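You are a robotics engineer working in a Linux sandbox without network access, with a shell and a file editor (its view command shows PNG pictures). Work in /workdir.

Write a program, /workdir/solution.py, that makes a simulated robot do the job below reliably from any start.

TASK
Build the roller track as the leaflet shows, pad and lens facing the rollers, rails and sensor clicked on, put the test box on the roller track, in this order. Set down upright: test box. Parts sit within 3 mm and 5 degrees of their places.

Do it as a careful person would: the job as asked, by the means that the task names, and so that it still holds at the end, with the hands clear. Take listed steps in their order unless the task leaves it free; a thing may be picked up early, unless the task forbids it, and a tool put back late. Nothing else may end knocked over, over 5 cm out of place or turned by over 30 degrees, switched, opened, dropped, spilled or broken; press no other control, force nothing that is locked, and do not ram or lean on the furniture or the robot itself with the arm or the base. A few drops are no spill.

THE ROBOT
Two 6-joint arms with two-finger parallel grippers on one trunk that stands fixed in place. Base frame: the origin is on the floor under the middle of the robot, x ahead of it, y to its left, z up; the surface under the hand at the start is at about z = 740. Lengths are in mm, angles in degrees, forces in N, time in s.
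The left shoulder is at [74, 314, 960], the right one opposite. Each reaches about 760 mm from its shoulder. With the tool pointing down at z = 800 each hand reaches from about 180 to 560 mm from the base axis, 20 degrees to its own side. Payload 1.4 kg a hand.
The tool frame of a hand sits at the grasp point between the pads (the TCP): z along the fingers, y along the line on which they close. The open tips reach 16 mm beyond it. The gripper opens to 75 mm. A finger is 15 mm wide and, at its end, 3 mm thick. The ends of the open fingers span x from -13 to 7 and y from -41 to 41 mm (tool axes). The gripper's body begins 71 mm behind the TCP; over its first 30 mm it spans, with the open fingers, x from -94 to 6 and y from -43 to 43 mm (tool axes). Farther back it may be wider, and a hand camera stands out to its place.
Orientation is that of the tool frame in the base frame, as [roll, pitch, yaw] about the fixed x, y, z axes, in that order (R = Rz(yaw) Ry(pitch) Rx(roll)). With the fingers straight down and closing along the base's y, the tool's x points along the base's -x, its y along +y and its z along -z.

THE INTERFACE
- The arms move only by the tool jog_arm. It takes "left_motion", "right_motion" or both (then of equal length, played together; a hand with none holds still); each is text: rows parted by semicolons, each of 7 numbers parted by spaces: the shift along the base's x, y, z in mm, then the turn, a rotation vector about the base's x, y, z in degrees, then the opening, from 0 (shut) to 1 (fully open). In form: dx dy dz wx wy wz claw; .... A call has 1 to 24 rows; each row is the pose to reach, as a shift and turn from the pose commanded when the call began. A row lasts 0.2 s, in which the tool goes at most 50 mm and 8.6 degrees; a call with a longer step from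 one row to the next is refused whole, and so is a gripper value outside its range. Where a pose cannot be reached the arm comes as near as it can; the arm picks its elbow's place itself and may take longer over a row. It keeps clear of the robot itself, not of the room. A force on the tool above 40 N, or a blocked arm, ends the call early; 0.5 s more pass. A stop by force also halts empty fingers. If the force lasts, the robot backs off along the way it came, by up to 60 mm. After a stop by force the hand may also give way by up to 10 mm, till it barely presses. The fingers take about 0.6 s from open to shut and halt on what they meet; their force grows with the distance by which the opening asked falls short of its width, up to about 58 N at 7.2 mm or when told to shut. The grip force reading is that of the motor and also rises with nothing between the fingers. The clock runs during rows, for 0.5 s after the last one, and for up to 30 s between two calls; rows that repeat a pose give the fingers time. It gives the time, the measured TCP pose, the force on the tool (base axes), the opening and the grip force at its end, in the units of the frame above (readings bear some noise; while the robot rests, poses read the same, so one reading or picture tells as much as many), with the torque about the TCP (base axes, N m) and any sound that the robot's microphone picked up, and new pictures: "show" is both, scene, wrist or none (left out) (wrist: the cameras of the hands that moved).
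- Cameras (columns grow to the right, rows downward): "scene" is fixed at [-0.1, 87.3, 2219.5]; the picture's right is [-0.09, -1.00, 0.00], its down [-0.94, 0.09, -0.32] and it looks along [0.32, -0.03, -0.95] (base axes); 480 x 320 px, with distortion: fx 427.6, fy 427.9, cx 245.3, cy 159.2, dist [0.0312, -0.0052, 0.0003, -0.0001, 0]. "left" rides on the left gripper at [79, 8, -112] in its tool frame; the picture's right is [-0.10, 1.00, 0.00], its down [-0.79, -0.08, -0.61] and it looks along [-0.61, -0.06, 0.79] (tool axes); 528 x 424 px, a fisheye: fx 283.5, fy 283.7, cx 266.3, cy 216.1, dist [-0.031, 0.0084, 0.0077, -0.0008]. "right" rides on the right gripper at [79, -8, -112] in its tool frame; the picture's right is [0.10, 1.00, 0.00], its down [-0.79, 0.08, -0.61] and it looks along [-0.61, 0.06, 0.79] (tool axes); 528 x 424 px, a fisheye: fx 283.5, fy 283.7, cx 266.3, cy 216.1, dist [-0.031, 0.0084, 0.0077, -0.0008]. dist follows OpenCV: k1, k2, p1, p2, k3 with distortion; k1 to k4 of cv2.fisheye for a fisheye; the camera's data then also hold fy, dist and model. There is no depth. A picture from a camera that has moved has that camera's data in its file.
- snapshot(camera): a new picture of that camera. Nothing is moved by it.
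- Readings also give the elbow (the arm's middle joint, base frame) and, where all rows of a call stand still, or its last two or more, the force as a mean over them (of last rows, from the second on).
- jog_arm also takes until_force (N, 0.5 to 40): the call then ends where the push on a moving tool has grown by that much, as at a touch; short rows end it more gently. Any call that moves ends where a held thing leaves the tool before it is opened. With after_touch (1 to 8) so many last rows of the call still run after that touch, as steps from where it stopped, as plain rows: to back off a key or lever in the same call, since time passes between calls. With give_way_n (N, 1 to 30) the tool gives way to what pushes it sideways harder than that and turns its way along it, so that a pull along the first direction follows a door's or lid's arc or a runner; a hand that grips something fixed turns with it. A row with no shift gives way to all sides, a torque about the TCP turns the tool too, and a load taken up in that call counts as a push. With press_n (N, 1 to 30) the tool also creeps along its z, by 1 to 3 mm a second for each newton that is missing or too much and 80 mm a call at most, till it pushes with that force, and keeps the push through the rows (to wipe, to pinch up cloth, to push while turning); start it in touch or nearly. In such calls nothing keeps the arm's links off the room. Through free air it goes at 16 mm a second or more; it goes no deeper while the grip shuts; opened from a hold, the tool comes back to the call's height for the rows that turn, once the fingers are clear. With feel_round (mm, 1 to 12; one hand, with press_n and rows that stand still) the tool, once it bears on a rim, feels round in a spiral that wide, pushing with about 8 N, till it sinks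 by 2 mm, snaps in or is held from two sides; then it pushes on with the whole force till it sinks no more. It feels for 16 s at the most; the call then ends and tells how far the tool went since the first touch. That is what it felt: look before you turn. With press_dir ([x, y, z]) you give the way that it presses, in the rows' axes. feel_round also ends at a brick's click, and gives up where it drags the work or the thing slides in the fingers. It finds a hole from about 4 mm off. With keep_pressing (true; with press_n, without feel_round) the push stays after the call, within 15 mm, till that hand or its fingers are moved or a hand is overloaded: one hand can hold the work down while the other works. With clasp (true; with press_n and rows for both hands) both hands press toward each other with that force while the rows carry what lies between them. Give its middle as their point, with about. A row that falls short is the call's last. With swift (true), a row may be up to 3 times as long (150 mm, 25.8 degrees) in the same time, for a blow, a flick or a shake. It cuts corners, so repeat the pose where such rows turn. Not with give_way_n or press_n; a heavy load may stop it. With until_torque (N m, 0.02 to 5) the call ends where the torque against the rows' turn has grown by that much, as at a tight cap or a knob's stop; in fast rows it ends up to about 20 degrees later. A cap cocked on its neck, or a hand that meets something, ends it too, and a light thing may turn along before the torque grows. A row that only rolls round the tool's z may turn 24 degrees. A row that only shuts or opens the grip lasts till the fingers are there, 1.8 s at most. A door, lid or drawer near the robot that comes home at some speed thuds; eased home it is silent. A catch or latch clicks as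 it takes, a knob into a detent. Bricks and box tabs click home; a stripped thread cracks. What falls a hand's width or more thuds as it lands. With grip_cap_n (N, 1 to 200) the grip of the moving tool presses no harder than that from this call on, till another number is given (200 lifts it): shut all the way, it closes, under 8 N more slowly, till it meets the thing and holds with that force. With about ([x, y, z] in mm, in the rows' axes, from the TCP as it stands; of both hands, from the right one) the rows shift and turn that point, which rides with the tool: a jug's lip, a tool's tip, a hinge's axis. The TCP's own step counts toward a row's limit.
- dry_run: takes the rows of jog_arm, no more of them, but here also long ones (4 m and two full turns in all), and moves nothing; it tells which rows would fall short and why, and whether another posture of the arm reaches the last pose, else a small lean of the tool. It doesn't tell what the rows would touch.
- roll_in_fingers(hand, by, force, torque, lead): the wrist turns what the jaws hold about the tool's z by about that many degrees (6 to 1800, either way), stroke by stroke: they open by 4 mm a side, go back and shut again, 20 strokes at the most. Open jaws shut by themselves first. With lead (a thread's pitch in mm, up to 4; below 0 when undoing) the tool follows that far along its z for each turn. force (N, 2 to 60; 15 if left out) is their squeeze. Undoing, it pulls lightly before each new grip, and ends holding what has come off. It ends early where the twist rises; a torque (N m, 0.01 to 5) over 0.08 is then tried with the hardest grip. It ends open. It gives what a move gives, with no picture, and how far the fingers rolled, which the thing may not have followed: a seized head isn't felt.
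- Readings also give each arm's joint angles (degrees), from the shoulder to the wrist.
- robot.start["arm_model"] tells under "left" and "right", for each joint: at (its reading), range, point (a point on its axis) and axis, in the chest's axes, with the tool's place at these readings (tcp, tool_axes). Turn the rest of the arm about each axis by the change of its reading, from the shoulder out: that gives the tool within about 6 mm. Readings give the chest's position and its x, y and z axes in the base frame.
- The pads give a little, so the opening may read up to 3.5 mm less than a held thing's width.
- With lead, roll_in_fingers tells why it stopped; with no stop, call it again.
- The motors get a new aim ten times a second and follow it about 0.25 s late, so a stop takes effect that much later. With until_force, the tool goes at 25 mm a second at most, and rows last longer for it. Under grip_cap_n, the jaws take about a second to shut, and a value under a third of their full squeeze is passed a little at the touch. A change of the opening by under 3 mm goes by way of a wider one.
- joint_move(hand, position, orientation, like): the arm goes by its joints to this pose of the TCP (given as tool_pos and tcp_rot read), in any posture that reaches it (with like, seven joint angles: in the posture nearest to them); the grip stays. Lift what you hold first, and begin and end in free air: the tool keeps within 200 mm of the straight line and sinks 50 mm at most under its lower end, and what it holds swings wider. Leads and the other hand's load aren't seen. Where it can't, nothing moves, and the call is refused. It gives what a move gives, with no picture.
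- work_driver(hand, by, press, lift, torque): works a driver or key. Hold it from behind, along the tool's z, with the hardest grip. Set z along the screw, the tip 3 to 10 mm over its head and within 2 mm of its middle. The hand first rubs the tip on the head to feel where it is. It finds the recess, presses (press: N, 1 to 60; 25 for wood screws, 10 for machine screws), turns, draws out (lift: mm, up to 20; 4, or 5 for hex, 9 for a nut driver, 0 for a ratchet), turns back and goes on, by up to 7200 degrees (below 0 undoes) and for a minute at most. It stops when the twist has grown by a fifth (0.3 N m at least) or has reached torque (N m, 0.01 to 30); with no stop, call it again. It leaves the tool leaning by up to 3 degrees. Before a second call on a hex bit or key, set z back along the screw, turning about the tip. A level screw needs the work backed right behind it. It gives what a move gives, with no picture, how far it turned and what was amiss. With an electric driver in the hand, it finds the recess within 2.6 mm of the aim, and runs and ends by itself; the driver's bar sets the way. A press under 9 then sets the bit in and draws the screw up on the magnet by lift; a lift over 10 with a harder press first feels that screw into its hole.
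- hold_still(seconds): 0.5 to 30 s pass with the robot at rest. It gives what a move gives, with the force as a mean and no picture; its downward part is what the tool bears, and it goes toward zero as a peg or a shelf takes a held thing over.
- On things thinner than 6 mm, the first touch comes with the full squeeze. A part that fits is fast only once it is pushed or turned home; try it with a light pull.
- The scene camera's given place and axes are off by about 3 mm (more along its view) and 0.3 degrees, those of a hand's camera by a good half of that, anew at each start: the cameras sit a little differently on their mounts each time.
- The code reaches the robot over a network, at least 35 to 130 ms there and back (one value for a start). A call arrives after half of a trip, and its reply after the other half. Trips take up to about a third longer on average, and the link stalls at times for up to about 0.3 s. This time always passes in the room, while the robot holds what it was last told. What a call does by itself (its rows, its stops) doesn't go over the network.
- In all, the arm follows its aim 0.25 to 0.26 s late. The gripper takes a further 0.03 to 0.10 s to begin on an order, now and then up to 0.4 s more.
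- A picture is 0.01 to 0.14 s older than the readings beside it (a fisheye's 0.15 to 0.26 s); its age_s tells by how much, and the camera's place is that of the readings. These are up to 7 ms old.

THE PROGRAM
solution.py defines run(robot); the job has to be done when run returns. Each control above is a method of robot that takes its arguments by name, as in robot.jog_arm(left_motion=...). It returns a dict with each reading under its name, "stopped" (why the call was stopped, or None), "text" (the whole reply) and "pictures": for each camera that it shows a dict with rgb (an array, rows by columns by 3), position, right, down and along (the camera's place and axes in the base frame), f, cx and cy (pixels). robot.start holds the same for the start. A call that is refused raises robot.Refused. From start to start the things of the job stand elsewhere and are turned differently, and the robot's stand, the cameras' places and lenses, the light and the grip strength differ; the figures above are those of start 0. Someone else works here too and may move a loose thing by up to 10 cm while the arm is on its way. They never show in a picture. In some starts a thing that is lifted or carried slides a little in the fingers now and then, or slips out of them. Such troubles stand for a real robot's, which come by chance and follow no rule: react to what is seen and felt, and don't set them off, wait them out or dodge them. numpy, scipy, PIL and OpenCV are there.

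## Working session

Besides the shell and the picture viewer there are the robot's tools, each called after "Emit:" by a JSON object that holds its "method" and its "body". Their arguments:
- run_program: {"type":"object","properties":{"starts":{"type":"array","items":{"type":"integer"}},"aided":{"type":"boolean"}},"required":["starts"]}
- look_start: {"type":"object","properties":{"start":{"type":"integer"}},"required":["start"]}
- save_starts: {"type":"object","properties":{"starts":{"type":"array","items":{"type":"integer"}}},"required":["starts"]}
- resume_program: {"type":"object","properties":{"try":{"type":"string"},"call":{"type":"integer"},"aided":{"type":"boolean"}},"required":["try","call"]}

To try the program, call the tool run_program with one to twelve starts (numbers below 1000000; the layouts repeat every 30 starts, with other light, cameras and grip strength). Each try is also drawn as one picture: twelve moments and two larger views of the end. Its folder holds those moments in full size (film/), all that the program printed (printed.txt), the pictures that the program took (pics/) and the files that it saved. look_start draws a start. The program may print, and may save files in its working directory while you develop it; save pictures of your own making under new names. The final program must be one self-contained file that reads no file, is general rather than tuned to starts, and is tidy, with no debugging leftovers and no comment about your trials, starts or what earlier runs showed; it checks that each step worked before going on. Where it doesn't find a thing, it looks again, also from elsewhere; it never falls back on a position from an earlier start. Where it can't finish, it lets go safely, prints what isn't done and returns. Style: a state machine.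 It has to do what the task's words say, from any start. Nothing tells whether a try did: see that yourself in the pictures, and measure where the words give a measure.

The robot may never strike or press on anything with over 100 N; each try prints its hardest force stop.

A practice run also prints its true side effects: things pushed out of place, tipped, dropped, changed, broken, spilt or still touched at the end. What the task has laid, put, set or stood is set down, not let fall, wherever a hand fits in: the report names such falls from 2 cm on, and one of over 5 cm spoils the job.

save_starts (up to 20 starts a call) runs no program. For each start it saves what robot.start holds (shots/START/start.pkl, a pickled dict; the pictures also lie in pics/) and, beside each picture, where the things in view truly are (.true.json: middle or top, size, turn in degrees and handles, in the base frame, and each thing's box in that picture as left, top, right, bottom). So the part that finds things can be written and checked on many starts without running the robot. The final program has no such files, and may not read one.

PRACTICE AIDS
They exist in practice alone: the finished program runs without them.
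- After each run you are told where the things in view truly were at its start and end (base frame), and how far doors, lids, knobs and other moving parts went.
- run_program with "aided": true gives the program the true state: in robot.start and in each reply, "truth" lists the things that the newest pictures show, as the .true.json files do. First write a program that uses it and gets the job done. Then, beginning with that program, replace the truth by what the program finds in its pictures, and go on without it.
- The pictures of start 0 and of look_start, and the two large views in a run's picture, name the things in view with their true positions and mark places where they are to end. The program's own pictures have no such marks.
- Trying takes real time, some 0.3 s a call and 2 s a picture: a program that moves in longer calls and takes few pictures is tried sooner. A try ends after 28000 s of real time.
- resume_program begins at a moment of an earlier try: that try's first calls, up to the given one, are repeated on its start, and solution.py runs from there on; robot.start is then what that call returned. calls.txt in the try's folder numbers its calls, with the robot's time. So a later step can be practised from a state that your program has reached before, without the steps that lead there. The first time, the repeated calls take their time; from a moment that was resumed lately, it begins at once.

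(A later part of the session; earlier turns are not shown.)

```bash
cd /workdir/dev; cat src/p1*.py src/p2*.py
```

```text
"""Builds the roller track of the leaflet and sets the test box on it.

The scene camera maps the table. Each part is then carried by a planned grasp; the hand camera fits
edge models of the part and of the frame, and the arm is steered by their difference.
Lengths are in mm, angles in degrees; poses are 4 x 4 matrices in the base frame.
"""
import copy
from dataclasses import dataclass
from functools import lru_cache

import cv2
import numpy as np
from scipy import fft
from scipy.spatial.transform import Rotation

TABLE = 740.0


class Trouble(Exception):
    """A step did not have the effect that it should have."""


# ---------------------------------------------------------------------------------------------
# Poses
# ---------------------------------------------------------------------------------------------

def rot(vector):
    return Rotation.from_rotvec(np.asarray(vector, float), degrees=True).as_matrix()


def rvec(R):
    return Rotation.from_matrix(R).as_rotvec(degrees=True)


def pose(p=(0, 0, 0), R=np.eye(3)):
    p, R = np.asarray(p, float), np.asarray(R, float)
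    T = np.zeros(np.broadcast_shapes(p.shape[:-1], R.shape[:-2]) + (4, 4))
    T[..., :3, :3], T[..., :3, 3], T[..., 3, 3] = R, p, 1
    return T


def turn(x=0, y=0, z=0):
    return pose(R=rot((x, y, z)))


def flat(x, y, yaw, z=TABLE):
    return pose((x, y, z), rot((0, 0, yaw)))


def raised(T, height):
    return pose((0, 0, height)) @ T


def inv(T):
    R = np.swapaxes(T[..., :3, :3], -1, -2)
    return pose(-(R @ T[..., :3, 3:])[..., 0], R)


def carry(T, points):
    """The points (n x 3) as moved by a pose, or by each of a stack of poses."""
    moved = np.asarray(points, float) @ np.swapaxes(T[..., :3, :3], -1, -2)
    return moved + (T[..., None, :3, 3] if T.ndim > 2 else T[:3, 3])


def twist(d):
    d = np.asarray(d, float)
    return pose(d[..., :3], rot(d[..., 3:]))


def untwist(T):
    return np.concatenate([T[..., :3, 3], rvec(T[..., :3, :3])], -1)


def difference(A, B):
    """The shift and the rotation vector, in base axes, that lead from pose A to pose B."""
    return np.concatenate([B[..., :3, 3] - A[..., :3, 3],
                           rvec(B[..., :3, :3] @ np.swapaxes(A[..., :3, :3], -1, -2))], -1)


def displaced(T, d):
    """The inverse of difference: T shifted and turned about its own origin."""
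    d = np.asarray(d, float)
    return pose(T[..., :3, 3] + d[..., :3], rot(d[..., 3:]) @ T[..., :3, :3])


def norm(v):
    return np.linalg.norm(v, axis=-1)


def close(A, B, distance, angle):
    d = difference(A, B)
    return norm(d[:3]) < distance and norm(d[3:]) < angle


def grid(*axes):
    return np.stack(np.meshgrid(*axes, indexing='ij'), -1).reshape(-1, len(axes)).astype(float)


def span(reach, step):
    count = int(reach / step)
    return np.arange(-count, count + 1) * step


# ---------------------------------------------------------------------------------------------
# Kinematics. A posture is (azimuth, wrist radius, wrist height, pitch, roll, spin).
# ---------------------------------------------------------------------------------------------

SIDE = {'left': 1, 'right': -1}
DOWN = np.diag([-1.0, 1.0, -1.0])
WRIST = np.array([44.0, 0.0, 166.3])
UPPER_ARM, FOREARM, FOREARM_BEND, WRIST_LINK = 264.0, 252.24, 13.76, 74.0
JOINT_LOW = np.array([-148, -88, FOREARM_BEND, -88, 2, -118])
JOINT_HIGH = np.array([173, 118, 175, 88, 178, 118])


def shoulder(hand):
    return np.array([60.0, 300.0 * SIDE[hand], 960.0])


def posture_of(hand, T):
    M = T[..., :3, :3] @ DOWN
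    w = T[..., :3, 3] - T[..., :3, :3] @ WRIST - shoulder(hand)
    az = np.arctan2(w[..., 1], w[..., 0])
    c, s = np.cos(az)[..., None], np.sin(az)[..., None]
    ahead, across = c * M[..., 0, :] + s * M[..., 1, :], c * M[..., 1, :] - s * M[..., 0, :]
    return np.stack([np.degrees(az), np.hypot(w[..., 0], w[..., 1]), w[..., 2],
                     np.degrees(np.arctan2(ahead[..., 2], M[..., 2, 2])),
                     -np.degrees(np.arcsin(np.clip(across[..., 2], -1, 1))),
                     np.degrees(np.arctan2(across[..., 0], across[..., 1]))], -1)


def in_arm_plane(hand, u, radius, height):
    az = np.radians(u[..., 0])
    return shoulder(hand) + np.stack([radius * np.cos(az), radius * np.sin(az), height], -1)


def tool_of(hand, u):
    R = (rot(u[..., :1] * [0, 0, 1]) @ Rotation.from_euler('YXZ', u[..., 3:], degrees=True).as_matrix() @ DOWN)
    return pose(in_arm_plane(hand, u, u[..., 1], u[..., 2]) + R @ WRIST, R)


def forearm_end(u):
    pitch = np.radians(u[..., 3])
    return u[..., 1] + WRIST_LINK * np.sin(pitch), u[..., 2] + WRIST_LINK * np.cos(pitch)


def joints_of(hand, u):
    """Joint angles of a posture; one that is out of reach gets a straight elbow."""
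    radius, height = forearm_end(u)
    d = np.clip(np.hypot(radius - 20, height), 30, UPPER_ARM + FOREARM - 1e-6)
    bend = np.degrees(np.arccos((d * d - UPPER_ARM ** 2 - FOREARM ** 2) / (2 * UPPER_ARM * FOREARM)))
    lean = np.degrees(np.arctan2(radius - 20, height)
                      - np.arccos((d * d + UPPER_ARM ** 2 - FOREARM ** 2) / (2 * d * UPPER_ARM)))
    elbow, s = bend + FOREARM_BEND, SIDE[hand]
    return np.stack([-s * u[..., 0], lean, elbow, u[..., 3] - lean - elbow + 180,
                     90 + s * u[..., 4], s * u[..., 5]], -1)


def joint_room(hand, u):
    """How far the joint that is nearest to its end is from it."""
    q = joints_of(hand, u)
    room = np.minimum(q - JOINT_LOW, JOINT_HIGH - q)
    room[..., 2] -= 12
    return room.min(-1)


def tool_at(hand, q):
    s, lean, fore = SIDE[hand], np.radians(q[..., 1]), np.radians(q[..., 1] + q[..., 2] - FOREARM_BEND)
    pitch = q[..., 1] + q[..., 2] + q[..., 3] - 180
    radius = 20 + UPPER_ARM * np.sin(lean) + FOREARM * np.sin(fore) - WRIST_LINK * np.sin(np.radians(pitch))
    height = UPPER_ARM * np.cos(lean) + FOREARM * np.cos(fore) - WRIST_LINK * np.cos(np.radians(pitch))
    return tool_of(hand, np.stack([-s * q[..., 0], radius, height, pitch, s * (q[..., 4] - 90), s * q[..., 5]], -1))


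def joint_jacobian(hand, q):
    """Shift and turn of the tool for one degree of each joint."""
    return difference(tool_at(hand, q), tool_at(hand, q + 0.01 * np.eye(6))).T / 0.01


# ---------------------------------------------------------------------------------------------
# Models. The frame's x runs along the track toward the end stop, its y toward the sensor post.
# A part's origin is its middle; built in, its axes are those of the frame.
# ---------------------------------------------------------------------------------------------

def box_edges(box, skip=()):
    """The edges of a box (x0, x1, y0, y1, z0, z1), less those of the faces in skip, such as 'z0'."""
    limits = np.reshape(box, (3, 2)).astype(float)
    edges = []
    for axis in range(3):
        i, j = (axis + 1) % 3, (axis + 2) % 3
        for m, n in ((0, 0), (0, 1), (1, 0), (1, 1)):
            if f'{"xyz"[i]}{m}' not in skip and f'{"xyz"[j]}{n}' not in skip:
                ends = np.zeros((2, 3))
                ends[:, axis], ends[:, i], ends[:, j] = limits[axis], limits[i, m], limits[j, n]
                edges.append(ends)
    return edges


def centred(x, y, z):
    return -x, x, -y, y, -z, z


class Shape:
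    """A body as a camera sees it: boxes and cylinders that hide things, and the edges that show.

    A cylinder is (axis, middle, radius, half length), a ring is (axis, middle, radius).
    """

    def __init__(self, boxes=(), cylinders=(), lines=(), rings=(), step=2.5):
        self.boxes = np.sort(np.array(boxes, float).reshape(-1, 3, 2), axis=2)
        self.cylinders = [(axis, np.array(middle, float), radius, half) for axis, middle, radius, half in cylinders]
        points, tangents = [np.zeros((0, 3))], [np.zeros((0, 3))]
        for a, b in np.array(lines, float):
            count = max(1, round(norm(b - a) / step))
            points.append(a + np.outer((np.arange(count) + 0.5) / count, b - a))
            tangents.append(np.tile((b - a) / norm(b - a), (count, 1)))
        for axis, middle, radius in rings:
            angle = np.linspace(0, 2 * np.pi, max(12, round(2 * np.pi * radius / step)), endpoint=False)[:, None]
            e1, e2 = np.eye(3)[(axis + 1) % 3], np.eye(3)[(axis + 2) % 3]
            points.append(middle + radius * (np.cos(angle) * e1 + np.sin(angle) * e2))
            tangents.append(np.cos(angle) * e2 - np.sin(angle) * e1)
        self.points, self.tangents = np.vstack(points), np.vstack(tangents)

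    @classmethod
    def union(cls, members):
        """One shape from pairs of a shape and its offset."""
        whole = cls()
        whole.boxes = np.vstack([s.boxes + np.reshape(at, (3, 1)) for s, at in members])
        whole.cylinders = [(a, middle + at, r, h) for s, at in members for a, middle, r, h in s.cylinders]
        whole.points = np.vstack([s.points + at for s, at in members])
        whole.tangents = np.vstack([s.tangents for s, _ in members])
        return whole

    def outline(self, eye):
        """Edge points and their directions, with the cylinders' silhouettes as seen from eye."""
        points, tangents = [self.points], [self.tangents]
        for axis, middle, radius, half in self.cylinders:
            along = np.eye(3)[axis]
            toward = (eye - middle) * (1 - along)
            ratio = min(radius / norm(toward), 0.99)
            toward /= norm(toward)
            count = max(2, round(half / 1.5))
            line = middle + radius * ratio * toward + np.outer((2 * np.arange(count) + 1) / count - 1, half * along)
            side = radius * np.sqrt(1 - ratio ** 2) * np.cross(along, toward)
            points += [line + side, line - side]
            tangents.append(np.tile(along, (2 * count, 1)))
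        return np.vstack(points), np.vstack(tangents)

    def hides(self, eye, points, grow=-0.15):
        """Which of the points lie behind the body."""
        ray = points - eye
        ray[np.abs(ray) < 1e-9] = 1e-9
        end = 1 - 0.3 / norm(ray)
        a = (self.boxes[:, :, 0] - grow - eye) / ray[:, None]
        b = (self.boxes[:, :, 1] + grow - eye) / ray[:, None]
        enter, leave = np.minimum(a, b).max(2), np.maximum(a, b).min(2)
        hidden = ((enter < leave) & (enter < end[:, None]) & (leave > 0)).any(1)
        for axis, middle, radius, half in self.cylinders:
            origin, across = eye - middle, [(axis + 1) % 3, (axis + 2) % 3]
            square, mixed = (ray[:, across] ** 2).sum(1), ray[:, across] @ origin[across]
            root = mixed ** 2 - square * (origin[across] @ origin[across] - (radius + grow) ** 2)
            root = np.sqrt(np.maximum(root, 0))
            a, b = (-half - grow - origin[axis]) / ray[:, axis], (half + grow - origin[axis]) / ray[:, axis]
            enter = np.maximum((-mixed - root) / square, np.minimum(a, b))
            leave = np.minimum((root - mixed) / square, np.maximum(a, b))
            hidden |= (enter < leave) & (enter < end) & (leave > 0)
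        return hidden


SLOT_X = (np.arange(7) - 3) * 42.0
BRAKE_SLOT = 5
PLATE_TOP, AXLE_HEIGHT, CRADLE_AXLE_HEIGHT = 57.5, 43.5, 26.0


def slotted_wall(x0, x1, y0, y1, z0, top, slots, chamfer):
    """Boxes and edges of a wall along x with slots (x, half width, bottom) cut into its top."""
    boxes, start = [], x0
    corners, skipped = [(x0, z0), (x0, top)], []
    for x, half, bottom in slots:
        boxes += [(start, x - half, y0, y1, z0, top - chamfer / 2), (x - half, x + half, y0, y1, z0, bottom)]
        start = x + half
        skipped += [len(corners), len(corners) + 4]
        corners += [(x - half - chamfer, top), (x - half, top - chamfer), (x - half, bottom),
                    (x + half, bottom), (x + half, top - chamfer), (x + half + chamfer, top)]
    boxes.append((start, x1, y0, y1, z0, top - chamfer / 2))
    corners += [(x1, top), (x1, z0)]
    lines = [[(x, y0, z), (x, y1, z)] for x, z in corners]
    for y in (y0, y1):
        lines += [[(a[0], y, a[1]), (b[0], y, b[1])]
                  for i, (a, b) in enumerate(zip(corners, corners[1:])) if i not in skipped]
    return boxes, lines


def frame_shape():
    boxes, lines, cylinders, rings = [], [], [], []
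    slots = [(x, 4.4, 39.5) for x in SLOT_X] + [(161, 7.6, 27.5)]
    for s in (1, -1):
        wall, edges = slotted_wall(-156, 187, 62 * s, 72 * s, 1, PLATE_TOP, slots, 1.5)
        flange = (-156, 187, 72 * s, 86.6 * s, 0, 2.5)
        boxes += wall + [flange]
        lines += edges + box_edges(flange, ['y0', 'z0']) + [[(-156, 62 * s, 1), (187, 62 * s, 1)]]
        cylinders += [(2, (x, 67 * s, 64.2), 2.9, 6.7) for x in (-105, 105)]
        rings += [(2, (x, 67 * s, 70.9), 2.9) for x in (-105, 105)]
    for box, skip in (((-150.8, -135.6, -62, 62, 1, 16.7), ['y0', 'y1']), ((127.2, 142.4, -62, 62, 1, 16.7), ['y0', 'y1']),
                      ((49.4, 76.7, 87.3, 112.5, 0, 57.2), ['z0']), ((59.3, 66.7, 96.3, 103.7, 57.2, 68.2), [])):
        boxes.append(box)
        lines += box_edges(box, skip)
    return Shape(boxes, cylinders, lines, rings)


def cradle_shape():
    base = (-145, 145, -78, 78, 0, 7)
    boxes, lines = [base], box_edges(base)
    for s in (1, -1):
        wall, edges = slotted_wall(-145, 145, 62 * s, 72 * s, 7, 29, [(x, 4.5, 22) for x in SLOT_X], 0.01)
        boxes, lines = boxes + wall, lines + [e for e in edges if e[0][2] > 28.995 or e[1][2] > 28.995]
    return Shape(boxes, lines=lines, step=3)


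def roller_shape():
    ends = (1, -1)
    return Shape(cylinders=[(1, (0, 0, 0), 12.5, 58)] + [(1, (0, 65 * s, 0), 4, 7) for s in ends],
                 rings=[(1, (0, y * s, 0), radius) for s in ends for y, radius in ((58, 12.3), (72, 3.9))])


def block_shape(half, extra=None, rings=(), step=2.5):
    boxes = [centred(*half)] + ([extra] if extra else [])
    return Shape(boxes, lines=[edge for box in boxes for edge in box_edges(box)], rings=rings, step=step)


def skin_of(half):
    """Points on the faces of a block, a little way in from its edges."""
    inner = [np.linspace(2.5 - h, h - 2.5, int(h / 4) + 2) for h in half]
    return np.vstack([grid(*inner[:axis], [-half[axis], half[axis]], *inner[axis + 1:]) for axis in range(3)])


@dataclass(eq=False)
class Kind:
    """What is known beforehand about one sort of part."""
    name: str
    colour: str
    half: tuple                 # half its size
    shape: Shape
    grips: list                 # (closing axis, grip point, width, cost)
    entry: float                # how far it sinks into its seat
    feet: list                  # where it meets its seat
    wiggle: tuple               # how far it is rubbed about to find its seat: along x, along y, round z
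    click: bool = False
    mark: tuple = None          # the colour and the points of what tells its front from its back
    round: bool = False
    gap: float = 10.0           # the room on each side between it and the open fingers
    squeeze: float = 200.0
    eye: tuple = None           # a point that the hand camera should see while it is held

    def __post_init__(self):
        self.half = np.array(self.half, float)
        self.turns = [turn(z=angle) for angle in ([0] if self.mark else [0, 180])]
        if self.round:
            self.solids = [((0, 0, 0), (0, 49, 0), 12.5), ((0, 0, 0), (0, 68, 0), 4)]
            self.skin = np.vstack([carry(turn(y=angle), grid([0], span(50, 10), [12.5])) for angle in range(0, 360, 30)])
        else:
            self.solids, self.skin = [((0, 0, 0), self.half, 0)], skin_of(self.half)


def roller_kind(name, colour):
    return Kind(name, colour, (12.5, 72, 12.5), roller_shape(), round=True, gap=5.5,
                grips=[(0, (0, y, z), 25, abs(y) / 10 + (z - 3) / 2) for y in (0, -22, 22) for z in (3, 9)],
                entry=18, feet=[(0, -67, 0), (0, 67, 0)], wiggle=(2.5, 0, 0.8))


ROLLER = roller_kind('track roller', 'grey')
BRAKE = roller_kind('brake roller', 'blue')
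RAIL = Kind('guide rail', 'blue', (142.5, 7, 13),
            block_shape((142.3, 7, 13), rings=[(2, (x, 0, 13), 3.85) for x in (-105, 105)] * 2, step=2),
            grips=[(1, (x, 0, 8), 14, (x / 28) ** 2) for x in span(120, 15)], eye=(105, 0, 13),
            entry=13.5, feet=[(-105, 0, -13), (105, 0, -13)], wiggle=(3, 5, 0.7), click=True)
STOP = Kind('end stop', 'yellow', (7, 76, 31), block_shape((6.8, 75.5, 31), (-10.8, -6.8, -44, 44, -1, 25)),
            grips=[(0, (-2, y, 21), 18, abs(y) / 10) for y in (0, -25, 25)] + [(0, (0, y, 21), 14, 25) for y in (-64, 64)],
            entry=30, feet=[(0, -67, -31), (0, 67, -31)], wiggle=(3, 0, 1),
            mark=('dark', grid([-9.5], span(36, 9), [8, 14, 20])))
SENSOR = Kind('photo sensor', 'orange', (11, 9, 25), block_shape((10.6, 8.8, 25), rings=[(2, (0, 3, 26), 1.8)], step=1.2),
              grips=[(axis, (0, 0, z), width, 4 * axis + (z - 9) / 2) for axis, width in ((0, 22), (1, 18)) for z in (9, 18)],
              entry=11, feet=[(0, 0, -25)], wiggle=(3.5, 3.5, 2), click=True,
              mark=('green', grid(span(0.7, 0.7), 3 + span(0.7, 0.7), [26])))
BOX = Kind('test box', 'brown', (65, 27.5, 35), block_shape((64.6, 27.2, 35), step=3), squeeze=30,
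           grips=[(1, (x, 0, 19), 55, abs(x) / 3) for x in (0, -20, 20)],
           entry=6, feet=[(0, 0, -35)], wiggle=(0, 0, 0))
STOCK = {ROLLER: 6, BRAKE: 1, RAIL: 2, STOP: 1, BOX: 1, SENSOR: 1}
FRAME, CRADLE = frame_shape(), cradle_shape()

FRAME_SOLIDS = ([((15.5, y, 29), (171.5, 5, 28.7), 0) for y in (-67, 67)]
                + [((x, y, 58), (0, 0, 10.5), 3) for x in (-105, 105) for y in (-67, 67)]
                + [((x, 0, 8), (8, 62, 8.5), 0) for x in (-143, 135)]
                + [((63, 100, 29), (14, 12.5, 28.5), 0), ((63, 100, 63), (4, 4, 5.5), 0)])
CRADLE_SOLIDS = [((0, 0, 3.5), (145, 78, 3.5), 0)] + [((0, y, 14.5), (145, 5, 14.5), 0) for y in (-67, 67)]


def leaflet_steps():
    """The leaflet's order of work: each step is a kind of part and its seats in the frame."""
    return [(ROLLER, [pose((x, 0, AXLE_HEIGHT)) for x in np.delete(SLOT_X, BRAKE_SLOT)]),
            (BRAKE, [pose((SLOT_X[BRAKE_SLOT], 0, AXLE_HEIGHT))]),
            (RAIL, [pose((0, y, 71)) for y in (67, -67)]),
            (STOP, [pose((161, 0, 59))]),
            (SENSOR, [pose((63, 100, 83))]),
            (BOX, [pose((0, 0, 91))])]


# The gripper, in tool axes. A finger's section is (z, thickness, x of its back edge).
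FINGER = np.array([(16, 3.0, -6), (14, 3.1, -6.1), (8, 4.15, -13.2), (0, 5.6, -21.1), (-10, 7.3, -29.1),
                   (-22, 12.1, -39.1), (-34, 17.1, -49.1), (-46, 22.1, -62), (-58, 24.5, -88)])
FINGER_FRONT, FULL_OPENING = 6.5, 75.0
MOUNT = {'left': pose((79, 7.8, -111.7), rot((-28.46, -31.37, 91.74))),
         'right': pose((79, -7.8, -111.7), rot((-30.58, -27.71, 81.06)))}


def finger_shape(opening):
    """The edges of the fingers that stand out against the table."""
    lines = []
    for s in (1, -1):
        outer = [(6, s * (opening / 2 + thick), z) for z, thick, _ in FINGER[1:-1]]
        back = [(x, s * (opening / 2 + 0.04 * (16 - z)), z) for z, _, x in FINGER[1:-2]]
        tip = [(3, s * (opening / 2 + 0.5), 21.3), (3, s * (opening / 2 + 2), 21.3)]
        lines += [*zip(outer, outer[1:]), *zip(back, back[1:])] + 4 * [tip]
    return Shape(lines=lines, step=1.5)


@lru_cache(None)
def gripper_balls(opening):
    """Balls (x, y, z, radius) that fill the gripper."""
    balls = []
    for z in (14.5, 11, 7, 2, -4, -11, -19, -28, -38, -48):
        thick, back = (np.interp(-z, -FINGER[:, 0], FINGER[:, i]) for i in (1, 2))
        y = opening / 2 + 0.04 * (16 - z) + thick / 2
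        for x in np.linspace(back + thick / 2, FINGER_FRONT - thick / 2, 4 if z > 5 or z < -30 else 5):
            balls += [(x, y, z, thick / 2), (x, -y, z, thick / 2)]
    balls += [(x, y, -72, 17) for x in (-79, -56, -32, -9) for y in (-35, 0, 35)]
    balls += [(-44, 0, z, 33) for z in (-100, -130, -166)]
    balls += [(x, 0, -120, 15) for x in (5, 30, 55)] + [(85, 0, -120, 25)]
    return np.array(balls)


def arm_balls(hand, u):
    """Balls that fill the wrist and the forearm, for a stack of postures."""
    pitch, lean = np.radians(u[:, 3]), np.radians(joints_of(hand, u)[:, 1])
    end, elbow = np.array(forearm_end(u)), np.array([20 + UPPER_ARM * np.sin(lean), UPPER_ARM * np.cos(lean)])
    motor = np.array([u[:, 1] + 65 * np.cos(pitch), u[:, 2] - 65 * np.sin(pitch)])
    middles = [motor] + [end + (elbow - end) * part for part in (0, 0.25, 0.5, 0.75, 1)]
    return np.stack([in_arm_plane(hand, u, *m) for m in middles], 1), np.array([36, 45, 45, 45, 45, 45])
```

```bash
cd /workdir/dev; cat src/p3*.py src/p4*.py
```

```text
# ---------------------------------------------------------------------------------------------
# Edge fitting. M is always the pose of a shape in the camera's axes.
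# ---------------------------------------------------------------------------------------------

def sample(image, uv):
    uv = np.asarray(uv, np.float32)
    return cv2.remap(image, uv[..., 0], uv[..., 1], cv2.INTER_LINEAR, borderMode=cv2.BORDER_REPLICATE)


class View:
    """A picture, its camera, and a mask of the pixels that the robot does not cover."""

    def __init__(self, picture):
        self.rgb = np.ascontiguousarray(picture['rgb'])
        self.smooth = cv2.GaussianBlur(self.rgb.astype(np.float32), (0, 0), 0.6)
        self.focal = np.array([picture['f'], picture.get('fy', picture['f'])])
        self.centre = np.array([picture['cx'], picture['cy']])
        self.bend, self.fisheye = np.asarray(picture['dist'], float), picture.get('model') == 'fisheye'
        U, _, Vt = np.linalg.svd(np.array([picture['right'], picture['down'], picture['along']], float).T)
        self.T = pose(picture['position'], U @ Vt)
        self.colours, self.free = {}, np.ones(self.rgb.shape[:2], np.uint8)
        if self.fisheye:
            rows, columns = np.indices(self.free.shape)
            self.free[np.hypot(columns - self.centre[0], rows - self.centre[1]) > 1.02 * self.focal[0]] = 0

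    def project(self, P):
        k = self.bend
        if self.fisheye:
            radius = np.maximum(np.hypot(P[..., 0], P[..., 1]), 1e-9)
            angle = np.minimum(np.arctan2(radius, P[..., 2]), 1.5)
            s = angle * angle
            scale = angle * (1 + s * (k[0] + s * (k[1] + s * (k[2] + s * k[3])))) / radius
            return P[..., :2] * scale[..., None] * self.focal + self.centre
        q = P[..., :2] / np.maximum(P[..., 2:], 1.0)
        s = np.minimum((q * q).sum(-1, keepdims=True), 2.0)
        skew = 2 * q * (q @ k[[3, 2]])[..., None] + s * k[[3, 2]]
        return (q * (1 + s * (k[0] + s * (k[1] + s * k[4]))) + skew) * self.focal + self.centre

    def pixels(self, points):
        """Where points of the base frame show."""
        return self.project(carry(inv(self.T), points))

    def sees(self, uv):
        height, width = self.free.shape
        u, v = np.rint(uv[..., 0]).astype(int), np.rint(uv[..., 1]).astype(int)
        inside = (u > 2) & (v > 2) & (u < width - 3) & (v < height - 3)
        return inside & (self.free[np.clip(v, 0, height - 1), np.clip(u, 0, width - 1)] > 0)

    def cover(self, P, margin):
        """Takes the convex outline of points in camera axes out of the free pixels."""
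        hull = cv2.convexHull(np.rint(np.clip(self.project(P), -2000, 2000)).astype(np.int32))
        cv2.fillConvexPoly(self.free, hull, 0)
        cv2.polylines(self.free, [hull], True, 0, 2 * margin + 1)

    def without(self, blocks):
        """A copy of the view with blocks (pose, low corner, high corner) covered."""
        view = copy.copy(self)
        view.free = self.free.copy()
        for T, low, high in blocks:
            corners = grid(*(np.linspace(a, b, 4) for a, b in zip(low, high)))
            view.cover(carry(inv(self.T) @ T, corners), 1)
        return view

    def cover_gripper(self, mount, opening):
        to_camera = inv(mount)
        for side in (1, -1):
            sections = []
            for z, thick, back in FINGER:
                inner = opening / 2 + 0.04 * (16 - z)
                sections.append([(FINGER_FRONT, side * inner, z), (FINGER_FRONT, side * (inner + thick), z),
                                 (back, side * inner, z), (back, side * (inner + 3), z)])
            sections.append([(x, y, -66) for x, y, _ in sections[-1]])
            for pair in zip(sections, sections[1:]):
                self.cover(carry(to_camera, np.vstack(pair)), 2)
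        for y in span(42, 14):
            self.cover(carry(to_camera, grid([-94, 6], [y - 7, y + 7], [-62, -90, -140])), 4)


def visible_edges(view, shape, M, others=()):
    """The shape's edge points that show, their pixels and the edges' normals there."""
    eye = inv(M)[:3, 3]
    points, tangents = shape.outline(eye)
    P = carry(M, points)
    uv = view.project(P)
    step = view.project(P + 0.2 * tangents @ M[:3, :3].T) - uv
    keep = np.flatnonzero(view.sees(uv) & (norm(step) * norm(P) > 0.06 * view.focal[0]))
    keep = keep[~shape.hides(eye, points[keep])]
    for other, M_other in others:
        back = inv(M_other)
        keep = keep[~other.hides(back[:3, 3], carry(back, P[keep]), 1.0)]
    return points[keep], uv[keep], step[keep][:, ::-1] * [-1, 1] / norm(step[keep])[:, None]


def edges_near(view, uv, normal, reach):
    """Offsets and strengths of the picture's four strongest edges along each normal."""
    offsets = np.arange(-reach - 2, reach + 3.0)
    line = uv[:, None] + offsets[:, None] * normal[:, None]
    aside = 1.2 * normal[:, None, ::-1] * [1, -1]
    profile = sum(sample(view.smooth, line + k * aside) for k in (-1, 0, 1)) / 3
    slope = np.sqrt(((profile[:, 2:] - profile[:, :-2]) ** 2).mean(2)) / 2
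    a, b, c = slope[:, :-2], slope[:, 1:-1], slope[:, 2:]
    peaks = np.where((b >= a) & (b > c) & view.sees(line[:, 2:-2]), b, 0)
    places = offsets[2:-2] + 0.5 * (a - c) / np.minimum(a - 2 * b + c, -1e-6)
    best = np.argsort(-peaks, axis=1)[:, :4]
    return np.take_along_axis(places, best, 1), np.take_along_axis(peaks, best, 1)


def soft_match(offsets, strengths, sigma):
    weights = np.clip((strengths - 1.5) / 5, 0, 1) * np.exp(-0.5 * np.minimum((offsets / sigma) ** 2, 60))
    total = weights.sum(1)
    return (weights * offsets).sum(1) / np.maximum(total, 1e-9), total / (total + 0.15)


def edge_maps(view, blur):
    """Edge strength in eight directions."""
    gx, gy = cv2.Sobel(view.smooth, -1, 1, 0, scale=1 / 8), cv2.Sobel(view.smooth, -1, 0, 1, scale=1 / 8)
    xx, yy, xy = (gx * gx).mean(2), (gy * gy).mean(2), (gx * gy).mean(2)
    strength, angle = np.clip((np.sqrt(xx + yy) - 1.5) / 6, 0, 1) * view.free, np.arctan2(2 * xy, xx - yy)
    return np.stack([cv2.GaussianBlur((strength * np.cos(angle - k * np.pi / 4)).astype(np.float32), (0, 0), blur)
                     for k in range(8)])


def direction_index(normal):
    return np.rint(np.arctan2(normal[..., 1], normal[..., 0]) * 8 / np.pi).astype(int) % 8


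def search(view, shape, M, about, moves, others=(), count=3):
    """The best few poses among M moved by each twist in moves, taken in the axes of the pose about."""
    points, uv, normal = visible_edges(view, shape, M, others)
    if len(points) < 8:
        return []
    every = slice(None, None, len(points) // 300 + 1)
    points, uv, direction = points[every], uv[every], direction_index(normal[every])
    maps = edge_maps(view, 1.5)
    flow = (view.project(carry(about @ twist(0.1 * np.eye(6)) @ inv(about) @ M, points)) - uv) * 10
    u, v = (np.clip(uv[:, i] + 0.5 + moves @ flow[:, :, i], 0, maps.shape[2 - i] - 1).astype(np.int32) for i in (0, 1))
    score = maps[direction, v, u].mean(1)
    found = []
    for _ in range(count):
        best = score.argmax()
        found.append(about @ twist(moves[best]) @ inv(about) @ M)
        score[np.hypot(u[:, ::8] - u[best, ::8], v[:, ::8] - v[best, ::8]).mean(1) < 4] = -1
    return found


class Fit:
    """A shape's fitted pose M, the share of its edge points that found an edge, and their number."""

    def __init__(self, M, share=0.0, count=0):
        self.M, self.share, self.count = M, share, count

    def good(self, share=0.5, count=25):
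        return self.share >= share and self.share * self.count >= count


def refine(view, shape, M, expected, about, spread, others=(), sigmas=(3, 2, 1.4, 1, 0.7, 0.7)):
    """Pulls M onto the picture's edges. It may leave expected by spread, in the axes of about."""
    stiffness = np.diag(4 / np.asarray(spread, float) ** 2)
    fit = Fit(M)
    for sigma in sigmas:
        points, uv, normal = visible_edges(view, shape, M, others)
        if len(points) < 8:
            return Fit(M)
        offsets, strengths = edges_near(view, uv, normal, int(2.5 * sigma + 1.5))
        nudged = view.project(carry(about @ twist(0.01 * np.eye(6)) @ inv(about) @ M, points))
        J = ((nudged - uv) * normal).sum(-1).T / 0.01
        away, step = untwist(inv(about) @ M @ inv(expected) @ about), np.zeros(6)
        for _ in range(4):
            residual, weight = soft_match(offsets - (J @ step)[:, None], strengths, sigma)
            A = J.T * weight / (sigma + 0.5) ** 2
            step += np.linalg.solve(A @ J + stiffness, A @ residual - stiffness @ (away + step))
        M = about @ twist(step) @ inv(about) @ M
        fit = Fit(M, weight.mean(), len(weight))
    return fit


def best_fit(view, shape, starts, expected, about, spread, others=()):
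    fits = [refine(view, shape, M, expected, about, spread, others) for M in starts]
    most = max(fit.count for fit in fits)
    return max(fits, key=lambda fit: fit.share * min(fit.count, 0.8 * most))


# ---------------------------------------------------------------------------------------------
# The arms
# ---------------------------------------------------------------------------------------------

JOINT_STIFFNESS = np.array([80, 80, 80, 10, 10, 10]) * 1000 * (np.pi / 180) ** 2   # N mm per degree, per degree
JOINT_FRICTION = np.array([0.17, 0.38, 0.22, 0.25, 0.22, 0.2])     # by so much a joint stops short of its aim
USUAL_BEND = np.array([0, 0.5, 1.0, 1.0, 0, 0])                    # by so much it truly lies beyond its reading


class Sightings:
    """Learns from camera fixes how the true tool pose differs from its reading (a Gaussian process)."""

    def __init__(self, hand):
        self.hand, self.places, self.errors, self.weights = hand, [], [], []

    def place(self, T):
        q = joints_of(self.hand, posture_of(self.hand, T))
        map_error = np.eye(6)
        map_error[:3, 3:] = np.cross(np.eye(3), T[:3, 3] - (450, 0, TABLE)).T * np.pi / 180
        return q, joint_jacobian(self.hand, q), map_error * [6, 6, 2, 0.1, 0.1, 0.5]

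    @staticmethod
    def covariance(a, b):
        apart = ((a[0] - b[0]) ** 2).sum() / 2
        return (a[1] @ b[1].T * (1.0 + 0.25 * np.exp(-apart / 45 ** 2)) + a[2] @ b[2].T
                + np.diag([0.5] * 3 + [0.02] * 3) * np.exp(-apart / 12 ** 2))

    def error(self, read):
        here = self.place(read)
        return here[1] @ USUAL_BEND + sum(self.covariance(here, p) @ w for p, w in zip(self.places, self.weights))

    def add(self, read, true):
        """The newest fix holds exactly; it replaces those that were made close by."""
        here = self.place(read)
        kept = [i for i, p in enumerate(self.places) if norm(p[0] - here[0]) > 12][-20:]
        self.places = [self.places[i] for i in kept] + [here]
        self.errors = [self.errors[i] for i in kept] + [difference(read, true) - here[1] @ USUAL_BEND]
        K = np.block([[self.covariance(a, b) for b in self.places] for a in self.places])
        noise = np.r_[([2.0] * 3 + [0.1] * 3) * len(kept), [1e-6] * 6]
        self.weights = np.linalg.solve(K + np.diag(noise), np.concatenate(self.errors)).reshape(-1, 6)


def eased(count):
    """Fractions of a way that start and end gently."""
    speed = np.minimum(np.minimum(np.arange(count), np.arange(count)[::-1]) + 0.6, 2)
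    return np.cumsum(speed) / speed.sum()


class Arm:
    """read is the pose that the motors report, aim the one last commanded, true() the best guess."""

    def __init__(self, robot, hand):
        self.robot, self.hand, self.mount = robot, hand, MOUNT[hand]
        self.sightings, self.calibrated, self.snaps, self.sag = Sightings(hand), False, 0, np.zeros(6)
        self.note(robot.start)
        self.aim, self.claw, self.parked = self.read, min(self.opening / FULL_OPENING, 1), False

    def note(self, reply):
        angles = reply[f'{self.hand}_tcp_rot']
        self.read = pose(reply[f'{self.hand}_tool_pos'], Rotation.from_euler('xyz', angles, degrees=True).as_matrix())
        self.opening = reply[f'{self.hand}_grip_width']

    def true(self):
        return displaced(self.read, self.sightings.error(self.read))

    def reading_for(self, T):
        read = T
        for _ in range(3):
            read = displaced(T, -self.sightings.error(read))
        return read

    def rows(self, aims):
        return '; '.join(' '.join(f'{value:.3f}' for value in (*row, self.claw)) for row in difference(self.aim, aims))

    def play(self, aims, **options):
        """Commands the poses one after the other."""
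        for first in range(0, len(aims), 24):
            part = aims[first:first + 24]
            reply = self.robot.jog_arm(**{f'{self.hand}_motion': self.rows(part)}, **options)
            self.note(reply)
            self.aim, self.parked = part[-1], False
            self.snaps += sum(line.count('snap') for line in reply['text'].split('\n') if line.startswith('heard'))
            if reply['stopped'] or 'short by' in reply['text']:
                self.aim = self.read
                raise Trouble(f'the {self.hand} arm stopped: {reply["stopped"] or "out of reach"}')

    def aim_at(self, aim, step=25.0):
        way = difference(self.aim, aim)
        count = int(max(norm(way[:3]) / step, norm(way[3:]) / 5) + 0.7) + 1
        self.play(displaced(self.aim, eased(count)[:, None] * way))

    def joints(self, T):
        return joints_of(self.hand, posture_of(self.hand, T))

    def aim_for(self, T, friction=1.0):
        """The aim at which the tool comes to rest at a true pose."""
        goal = self.joints(self.reading_for(T))
        return tool_at(self.hand, goal + self.sag + friction * JOINT_FRICTION * np.tanh((goal - self.joints(self.read)) / 0.3))

    def move(self, T, step=25.0):
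        """A straight move through free air to a true pose; what is left over teaches how the arm sags."""
        self.aim_at(self.aim_for(T), step)
        self.sag += 0.2 * np.clip(self.joints(self.reading_for(T)) - self.joints(self.read), -1, 1)

    def follow(self, way, pace=1.0):
        """Plays way(fractions), a path of aims, in as few rows as the pace allows."""
        for count in range(2, 200):
            aims = np.concatenate([self.aim[None], way(eased(count))])
            steps = difference(aims[:-1], aims[1:])
            if norm(steps[:, :3]).max() < 48 * pace and norm(steps[:, 3:]).max() < 8.4 * pace:
                break
        self.play(aims[1:])

    def loaded(self, aim, force):
        """The aim at which the soft joints add a push straight down."""
        q = self.joints(aim)
        return tool_at(self.hand, q - force * joint_jacobian(self.hand, q)[2] / JOINT_STIFFNESS)

    def set_opening(self, opening, **options):
        self.claw = float(np.clip(opening / FULL_OPENING, 0, 1))
        self.play(self.aim[None], **options)

    def reaches(self, T):
        """Whether the controller would let the tool go straight to a true pose."""
        return 'short' not in self.robot.dry_run(**{f'{self.hand}_motion': self.rows(self.aim_for(T)[None])})['text']

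    def calibrate(self, view):
        """Finds from the fingers' edges how the camera sits on its mount."""
        shape, M = finger_shape(self.opening), inv(self.mount)
        starts = search(view, shape, M, np.eye(4), grid(span(4, 1), span(4, 1), span(3, 1.5), [0], [0], [0]))
        fit = best_fit(view, shape, starts, M, np.eye(4), (1.2, 1.2, 1.0, 0.12, 0.12, 0.12))
        if fit.good(0.6):
            self.mount, self.calibrated = inv(fit.M), True

    def look(self):
        view = View(self.robot.snapshot(camera=self.hand)['pictures'][self.hand])
        if not self.calibrated:
            self.calibrate(view)
        view.cover_gripper(self.mount, self.opening)
        view.T = self.true() @ self.mount
        return view

    def anchor(self, view, T):
        """Takes T as the true pose of the camera in this view."""
        view.T = T
        self.sightings.add(self.read, T @ inv(self.mount))
```

```bash
cd /workdir/dev; cat src/p5*.py
```

```text
# ---------------------------------------------------------------------------------------------
# The map and the planner
# ---------------------------------------------------------------------------------------------

TABLE_SOLIDS = [((400, 0, TABLE - 200), (900, 1200, 200), 0)]
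ROBOT_SOLIDS = [((-50, 0, 645), (200, 450, 200), 0), ((-20, 0, 1000), (130, 150, 300), 0)]
LEAFLET_SOLIDS = [((0, 160, -40), (212, 162, 41), 0)]
LOOK_HEIGHT = 75.0


class Thing:
    """A part at pose T. seat is its pose in the frame once it is built in."""

    def __init__(self, kind, T):
        self.kind, self.T, self.seat = kind, T, None
        self.facing_known, self.misses = not kind.mark, 0


class Obstacles:
    """Rounded boxes, each with the distance that one would like to keep from it."""

    def __init__(self, members):
        solids = [(T @ pose(middle), half, radius, wish) for T, group, wish in members for middle, half, radius in group]
        back, self.half, self.radius, self.wish = (np.array(column) for column in zip(*solids))
        self.back = inv(back)

    def distances(self, points, radii, only=slice(None)):
        """For points (... x n x 3) with radii: the least distance from each solid."""
        back = self.back[only]
        local = (points @ back[:, :3, :3].reshape(-1, 3).T).reshape(points.shape[:-1] + (-1, 3)) + back[:, :3, 3]
        out = np.abs(local) - self.half[only]
        gap = np.sqrt((np.maximum(out, 0) ** 2).sum(-1)) + np.minimum(out.max(-1), 0)
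        return (gap - np.reshape(radii, (-1, 1))).min(-2) - self.radius[only]

    def cost(self, points, radii):
        """For each set of balls: infinite if they touch, else rising as they come closer than wished."""
        flock = points.reshape(-1, 3)
        middle = (flock.min(0) + flock.max(0)) / 2
        near = self.distances(middle[None], norm(flock - middle).max() + 60) < 0
        gaps = self.distances(points, radii, near)
        lack = np.maximum(1 - gaps / self.wish[near], 0)
        return np.where(gaps.min(-1) < 0.8, np.inf, 40 * (lack ** 2).sum(-1))


def part_balls(kind):
    """Balls that roughly fill a part."""
    radius = min(kind.half.min(), 14)
    middles = grid(*(np.linspace(radius - h, h - radius, int((h - radius) / 10 + 0.99) + 1) for h in kind.half))
    return np.c_[middles, np.full(len(middles), radius + 2)]


def robot_balls(hand, tools, balls):
    """The balls that ride on the tool and those of the arm, for a stack of tool poses."""
    middles, radii = arm_balls(hand, posture_of(hand, tools))
    return np.concatenate([carry(tools, balls[:, :3]), middles], 1), np.r_[balls[:, 3], radii]


class Site:
    """Where everything stands, and the tool poses at which a hand has had trouble."""

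    def __init__(self):
        self.frame = self.cradle = self.leaflet = None
        self.things, self.shunned = [], {hand: [] for hand in SIDE}

    def obstacles(self, without=None, wary=0):
        members = [(np.eye(4), TABLE_SOLIDS, 3), (np.eye(4), ROBOT_SOLIDS, 40), (self.leaflet, LEAFLET_SOLIDS, 35),
                   (self.frame, FRAME_SOLIDS, 6), (self.cradle, CRADLE_SOLIDS, 5)]
        members += [(thing.T, thing.kind.solids, 5 if thing.kind.round or thing.seat is not None else 18)
                    for thing in self.things if thing is not without]
        return Obstacles([(T, solids, wish + wary) for T, solids, wish in members if T is not None])

    def missing(self):
        return [kind for kind, count in STOCK.items() for _ in range(count - sum(t.kind is kind for t in self.things))]

    def slots(self, holder):
        height = AXLE_HEIGHT if holder is self.frame else CRADLE_AXLE_HEIGHT
        return [holder @ pose((x, 0, height)) for x in SLOT_X]

    def taken(self, T):
        return any(norm(thing.T[:3, 3] - T[:3, 3]) < 12 for thing in self.things)

    def rests_in(self, holder, thing):
        return thing.kind.round and holder is not None and any(norm(thing.T[:3, 3] - T[:3, 3]) < 8 for T in self.slots(holder))

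    def model(self, holder, without=None):
        """The shape of the frame or the cradle with what is in it, and the things that it includes."""
        inside = [thing for thing in self.things if thing is not without
                  and (self.rests_in(holder, thing) or holder is self.frame and thing.seat is not None)]
        members = [(thing.kind.shape, carry(inv(holder), thing.T[:3, 3])) for thing in inside]
        return Shape.union([(FRAME if holder is self.frame else CRADLE, np.zeros(3))] + members), inside

    def over_frame(self, thing):
        x, y, _ = carry(inv(self.frame), thing.T[:3, 3])
        return -170 < x < 200 and -90 < y < 115

    def in_the_way(self, thing):
        """Whether a loose part reaches in between the frame's plates."""
        x, y, _ = carry(inv(self.frame) @ thing.T, thing.kind.skin).T
        return thing.seat is None and not self.rests_in(self.frame, thing) and ((x > -145) & (x < 174) & (np.abs(y) < 66)).any()

    def open_step(self):
        """The first step that is not done: its kind of part and its empty seats."""
        for kind, seats in leaflet_steps():
            empty = [seat for seat in seats if not any(t.seat is not None and np.allclose(t.seat, seat) for t in self.things)]
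            if empty:
                return kind, empty
        return None, []

    def spots(self, thing):
        """Poses at which a part can be put by, each with a cost for the lack of room there."""
        if thing.kind.round:
            return [(T, 0) for holder in (self.frame, self.cradle) for T in self.slots(holder) if not self.taken(T)]
        balls, obstacles = part_balls(thing.kind), self.obstacles(without=thing)
        spots = []
        for yaw in range(0, 360 // len(thing.kind.turns), 30):
            T = np.array([flat(x, y, yaw, TABLE + thing.kind.half[2]) for x, y in grid(range(240, 560, 50), span(450, 50))])
            room = obstacles.distances(carry(T, balls[:, :3]), balls[:, 3], slice(1, None)).min(1)
            x, y, _ = carry(inv(self.frame), T[:, :3, 3]).T
            good = (room > 22) & ((np.abs(x) > 190) | (np.abs(y) > 90))
            spots += [(spot, max(0, 60 - r) / 5) for spot, r in zip(T[good], room[good])]
        return spots


def in_sight(grasp, point):
    """Whether the hand camera sees this point of the held part, or its twin, clear of the fingers."""
    x, _, z = carry(inv(grasp), [point, np.multiply(point, (-1, -1, 1))]).T
    return bool(((x > 22) & (x < 79 + 0.02 * (z + 112)) & (z > -70)).any())


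def grasps_of(kind):
    """Tool poses in the part's axes, with the width between the fingers and a cost for each."""
    tools, widths, costs = [], [], []
    itself = Obstacles([(np.eye(4), kind.solids, 1)])
    for axis, point, width, cost in kind.grips:
        closing, body = np.eye(3)[axis], gripper_balls(width + 2 * kind.gap)
        body = body[body[:, 2] < -45]
        for y in (closing, -closing):
            for lean in span(75, 3.75 if kind is SENSOR else 7.5):
                z = rot(lean * closing) @ (0, 0, -1)
                G = pose(point, np.c_[np.cross(y, z), y, z])
                crowding = 0.5 * max(0, 14 - itself.distances(carry(G, body[:, :3]), body[:, 3]).min()) ** 2
                if crowding < 50:
                    tools.append(G)
                    widths.append(width)
                    costs.append(cost + crowding + (0 if kind.eye is None or in_sight(G, kind.eye) else 12))
    return np.array(tools), np.array(widths), np.array(costs)


GRASPS = {kind: grasps_of(kind) for kind in STOCK}


def slants_of(kind):
    """A loose part tips and turns into fingers that close askew: the (tilt, twist, cost) that it allows."""
    tilts, twists = [0] if kind.round else span(22, 11), span(28, 14) if kind is SENSOR else [0]
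    return [(tilt, twist, np.hypot(tilt, 0.7 * twist) ** 1.5 / 3.7) for tilt in tilts for twist in twists]


def backed(T, distance):
    """A tool pose drawn back the way that open fingers leave a part: upward, square to their closing line."""
    y = T[..., :3, 1]
    way = (0, 0, 1) - y * y[..., 2:]
    return pose(T[..., :3, 3] + distance * way / np.maximum(norm(way), 1e-6)[..., None], T[..., :3, :3])


class Stance:
    """All the ways in which one hand can hold a part at one pose, with their costs.

    Reach is reckoned for all at once; the room for the gripper only when a grasp is asked about.
    """

    def __init__(self, site, hand, thing, T, obstacles, slants=((0, 0, 0),), grasps=None):
        self.hand, self.kind, self.obstacles = hand, thing.kind, obstacles
        self.grasps = grasps or GRASPS[thing.kind]
        rolls = [turn(y=angle) for angle in (span(40, 8) if thing.kind.round else [0])]
        square = (T @ np.array([a @ b for a in thing.kind.turns for b in rolls])[:, None] @ self.grasps[0]).reshape(-1, 4, 4)
        hinge, up = np.cross(square[:, :3, 1], (0, 0, 1)), np.tile((0, 0, 1), (len(square), 1))
        tools = np.concatenate([displaced(square, np.c_[abs(tilt) / 6 * up, tilt * hinge + twist * up]) for tilt, twist, _ in slants])
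        u = posture_of(hand, tools)
        room = np.minimum(joint_room(hand, u), joint_room(hand, u + [0, 0, LOOK_HEIGHT, 0, 0, 0]) + 4)
        lean = np.degrees(np.arccos(np.clip(-tools[:, 2, 2], -1, 1)))
        cost = np.maximum(25 - room, 0) ** 2 / 40 + (lean / 13) ** 2 + np.repeat([slant[2] for slant in slants], len(square))
        cost[(room < 4) | (np.abs(tools[:, 2, 1]) > 0.7)] = np.inf
        self.tools, self.cost = tools.reshape(-1, len(self.grasps[0]), 4, 4), cost.reshape(-1, len(self.grasps[0]))
        for failed in site.shunned[hand]:
            turned = 3 - (self.tools[..., :3, :3] * failed[:3, :3]).sum((-1, -2))
            self.cost += 40 * np.exp(-(norm(self.tools[..., :3, 3] - failed[:3, 3]) / 30) ** 2 - turned / 0.06)
        self.checked = np.zeros(self.cost.shape, bool)

    def tool(self, g):
        return self.tools[self.cost[:, g].argmin(), g]

    def firm(self, g):
        """Whether the cheapest way with grasp g was checked for room; if not, it is now."""
        t = self.cost[:, g].argmin()
        if self.checked[t, g]:
            return True
        balls = gripper_balls(min(self.grasps[1][g] + 2 * self.kind.gap, FULL_OPENING))
        way = np.array([backed(self.tools[t, g], distance) for distance in (0, 15, 40)])
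        self.cost[t, g] += self.obstacles.cost(*robot_balls(self.hand, way, balls)).max()
        self.checked[t, g] = True
        return False


class Move:
    """One pick and place. It ends in a seat, or at a place from which the next move goes on."""

    def __init__(self, thing, start, end, seat):
        self.thing, self.hand, self.start, self.end, self.seat = thing, start.hand, start, end, seat
        self.grasp = self.width = self.opening = self.pick = self.place = None

    def totals(self):
        return self.start.cost.min(0) + self.end.cost.min(0) + self.end.grasps[2]

    def bound(self):
        return self.totals().min()

    def settle(self, limit):
        """Chooses the grasp and gives its cost, or infinity if that is not below the limit.

        grasp is the tool in the axes of the held part, pick the tool in those of the part as it lies now.
        """
        while True:
            totals = self.totals()
            g = totals.argmin()
            if totals[g] >= limit:
                return np.inf
            if self.start.firm(g) and self.end.firm(g):
                break
        self.grasp, self.width = self.end.grasps[0][g], self.end.grasps[1][g]
        self.opening = min(self.width + 2 * self.thing.kind.gap, FULL_OPENING)
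        self.pick, self.place = inv(self.thing.T) @ self.start.tool(g), self.end.tool(g) @ inv(self.grasp)
        return totals[g]


def cheapest(chains, limit=1000.0):
    """Of chains (extra cost, moves) the first move of the cheapest, and the chain's cost."""
    best = None
    bounds = [extra + sum(move.bound() for move in moves) for extra, moves in chains]
    for i in np.argsort(bounds):
        if bounds[i] >= limit:
            break
        total, moves = chains[i]
        for k, move in enumerate(moves):
            total += move.settle(limit - total - sum(later.bound() for later in moves[k + 1:]))
            if total >= limit:
                break
        else:
            best, limit = moves[0], total
    return best, limit


REGRASP_COST = 30.0


def plan_move(site, things, seat, aside=False):
    """The next move that brings one of the things to the seat; with aside, only to a free spot."""
    direct, stances = [], {}
    for thing in things:
        obstacles = site.obstacles(without=thing)
        starts = [Stance(site, hand, thing, thing.T, obstacles, slants_of(thing.kind)) for hand in SIDE]
        ends = [Stance(site, hand, thing, site.frame @ seat, obstacles) for hand in SIDE]
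        stances[thing] = starts, ends
        direct += [(8.0 * thing.misses, [Move(thing, start, end, seat)]) for start, end in zip(starts, ends)]
    best, limit = cheapest([] if aside else direct)
    if limit < REGRASP_COST:
        return best, limit
    thing = min(things, key=lambda t: min(start.cost.min() for start in stances[t][0]) + 8.0 * t.misses)
    starts, ends = stances[thing]
    chains = []
    for T, crowding in site.spots(thing):
        there = [Stance(site, hand, thing, T, starts[0].obstacles) for hand in SIDE]
        crowding += REGRASP_COST + (norm(T[:3, 3] - thing.T[:3, 3]) + norm(T[:2, 3] - site.frame[:2, 3])) / 200
        chains += [(crowding, [Move(thing, starts[i], there[i], None), Move(thing, there[j], ends[j], seat)])
                   for i in (0, 1) for j in (0, 1)]
    detour, cost = cheapest(chains, limit)
    return (detour, cost) if detour else (best, limit)


def plan_ending(site, move, held, places):
    """The move as it can end with the part as it is held, at one of the places (pose, cost, seat); or None."""
    obstacles, grasps = site.obstacles(without=move.thing), (inv(held)[None], np.array([move.width]), np.zeros(1))
    ends = [(Stance(site, move.hand, move.thing, T, obstacles, grasps=grasps), cost, seat) for T, cost, seat in places]
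    return cheapest([(cost, [Move(move.thing, end, end, seat)]) for end, cost, seat in ends])[0]


def parking(hand, eye):
    """A pose beside the robot in which the arm hides the least of the table from a camera at eye."""
    side, table = SIDE[hand], grid(range(200, 700, 40), span(560, 40), [TABLE + 30])
    tools = tool_of(hand, grid(side * np.arange(75, 136, 15), [280], [206], [0], [0], [0]))
    middles, radii = robot_balls(hand, tools, gripper_balls(FULL_OPENING)[-12:])
    rays = (table - eye) / norm(table - eye)[:, None]
    hidden = (norm(np.cross((middles - eye)[:, :, None], rays)) < radii[:, None] + 15).any(1).sum(1)
    return tools[np.argmin(hidden + 2 * np.arange(len(tools)))]


def viewpoint(site, point, distance, hands=tuple(SIDE), unlike=()):
    """The hand and the tool pose from which a hand camera has a steep, free view of a point."""
    options = []
    for hand in hands:
        toward = point - shoulder(hand)
        R = tool_of(hand, grid([np.degrees(np.arctan2(toward[1], toward[0]))], [0], [0], range(-30, 61, 15), [0], span(100, 20)))
        rays = R[:, :3, :3] @ (-0.21, 0, 0.978)
        tools = pose(point - distance * rays - R[:, :3, :3] @ MOUNT[hand][:3, 3], R[:, :3, :3])
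        u = posture_of(hand, tools)
        costs = (60 * (1 + rays[:, 2]) + np.maximum(20 - joint_room(hand, u), 0) ** 2 / 10 + np.abs(u[:, 5]) / 50
                 + sum(30 * np.exp(-(norm(rays - ray) / 0.3) ** 2) for ray in unlike)
                 + site.obstacles(wary=30).cost(*robot_balls(hand, tools, gripper_balls(FULL_OPENING))))
        options += [(cost, hand, T) for cost, T, room in zip(costs, tools, joint_room(hand, u)) if room > 3 and cost < np.inf]
    if not options:
        raise Trouble('there is no place to look from')
    return min(options, key=lambda option: option[0])[1:]


def route(hand, start, end, balls, obstacles):
    """A path between two tool poses, as a function of the fraction: arched as much as it takes to stay clear."""
    u0, u1 = posture_of(hand, start), posture_of(hand, end)

    def postures(s, arch):
        return u0 + s[:, None] * (u1 - u0) + np.sin(np.pi * s[:, None]).clip(0) ** 0.8 * [0, *arch, 0, 0, 0]

    def rating(arch):
        u = postures(np.linspace(0, 1, 25), arch)
        room = obstacles.distances(*robot_balls(hand, tool_of(hand, u), balls))
        wished = np.minimum(np.maximum(obstacles.wish + 10, 22), np.minimum(room[0], room[-1]) - 2)
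        return min((room - wished).min(), joint_room(hand, u[1:-1]).min() - 1, 0)

    ratings = {}
    for arch in sorted(map(tuple, grid([0, -50, 40, -110], [0, 25, 55, 100, 160])), key=norm):
        ratings[arch] = rating(arch)
        if ratings[arch] == 0:
            break
    arch = max(ratings, key=ratings.get)
    return lambda s: tool_of(hand, postures(s, arch))
```

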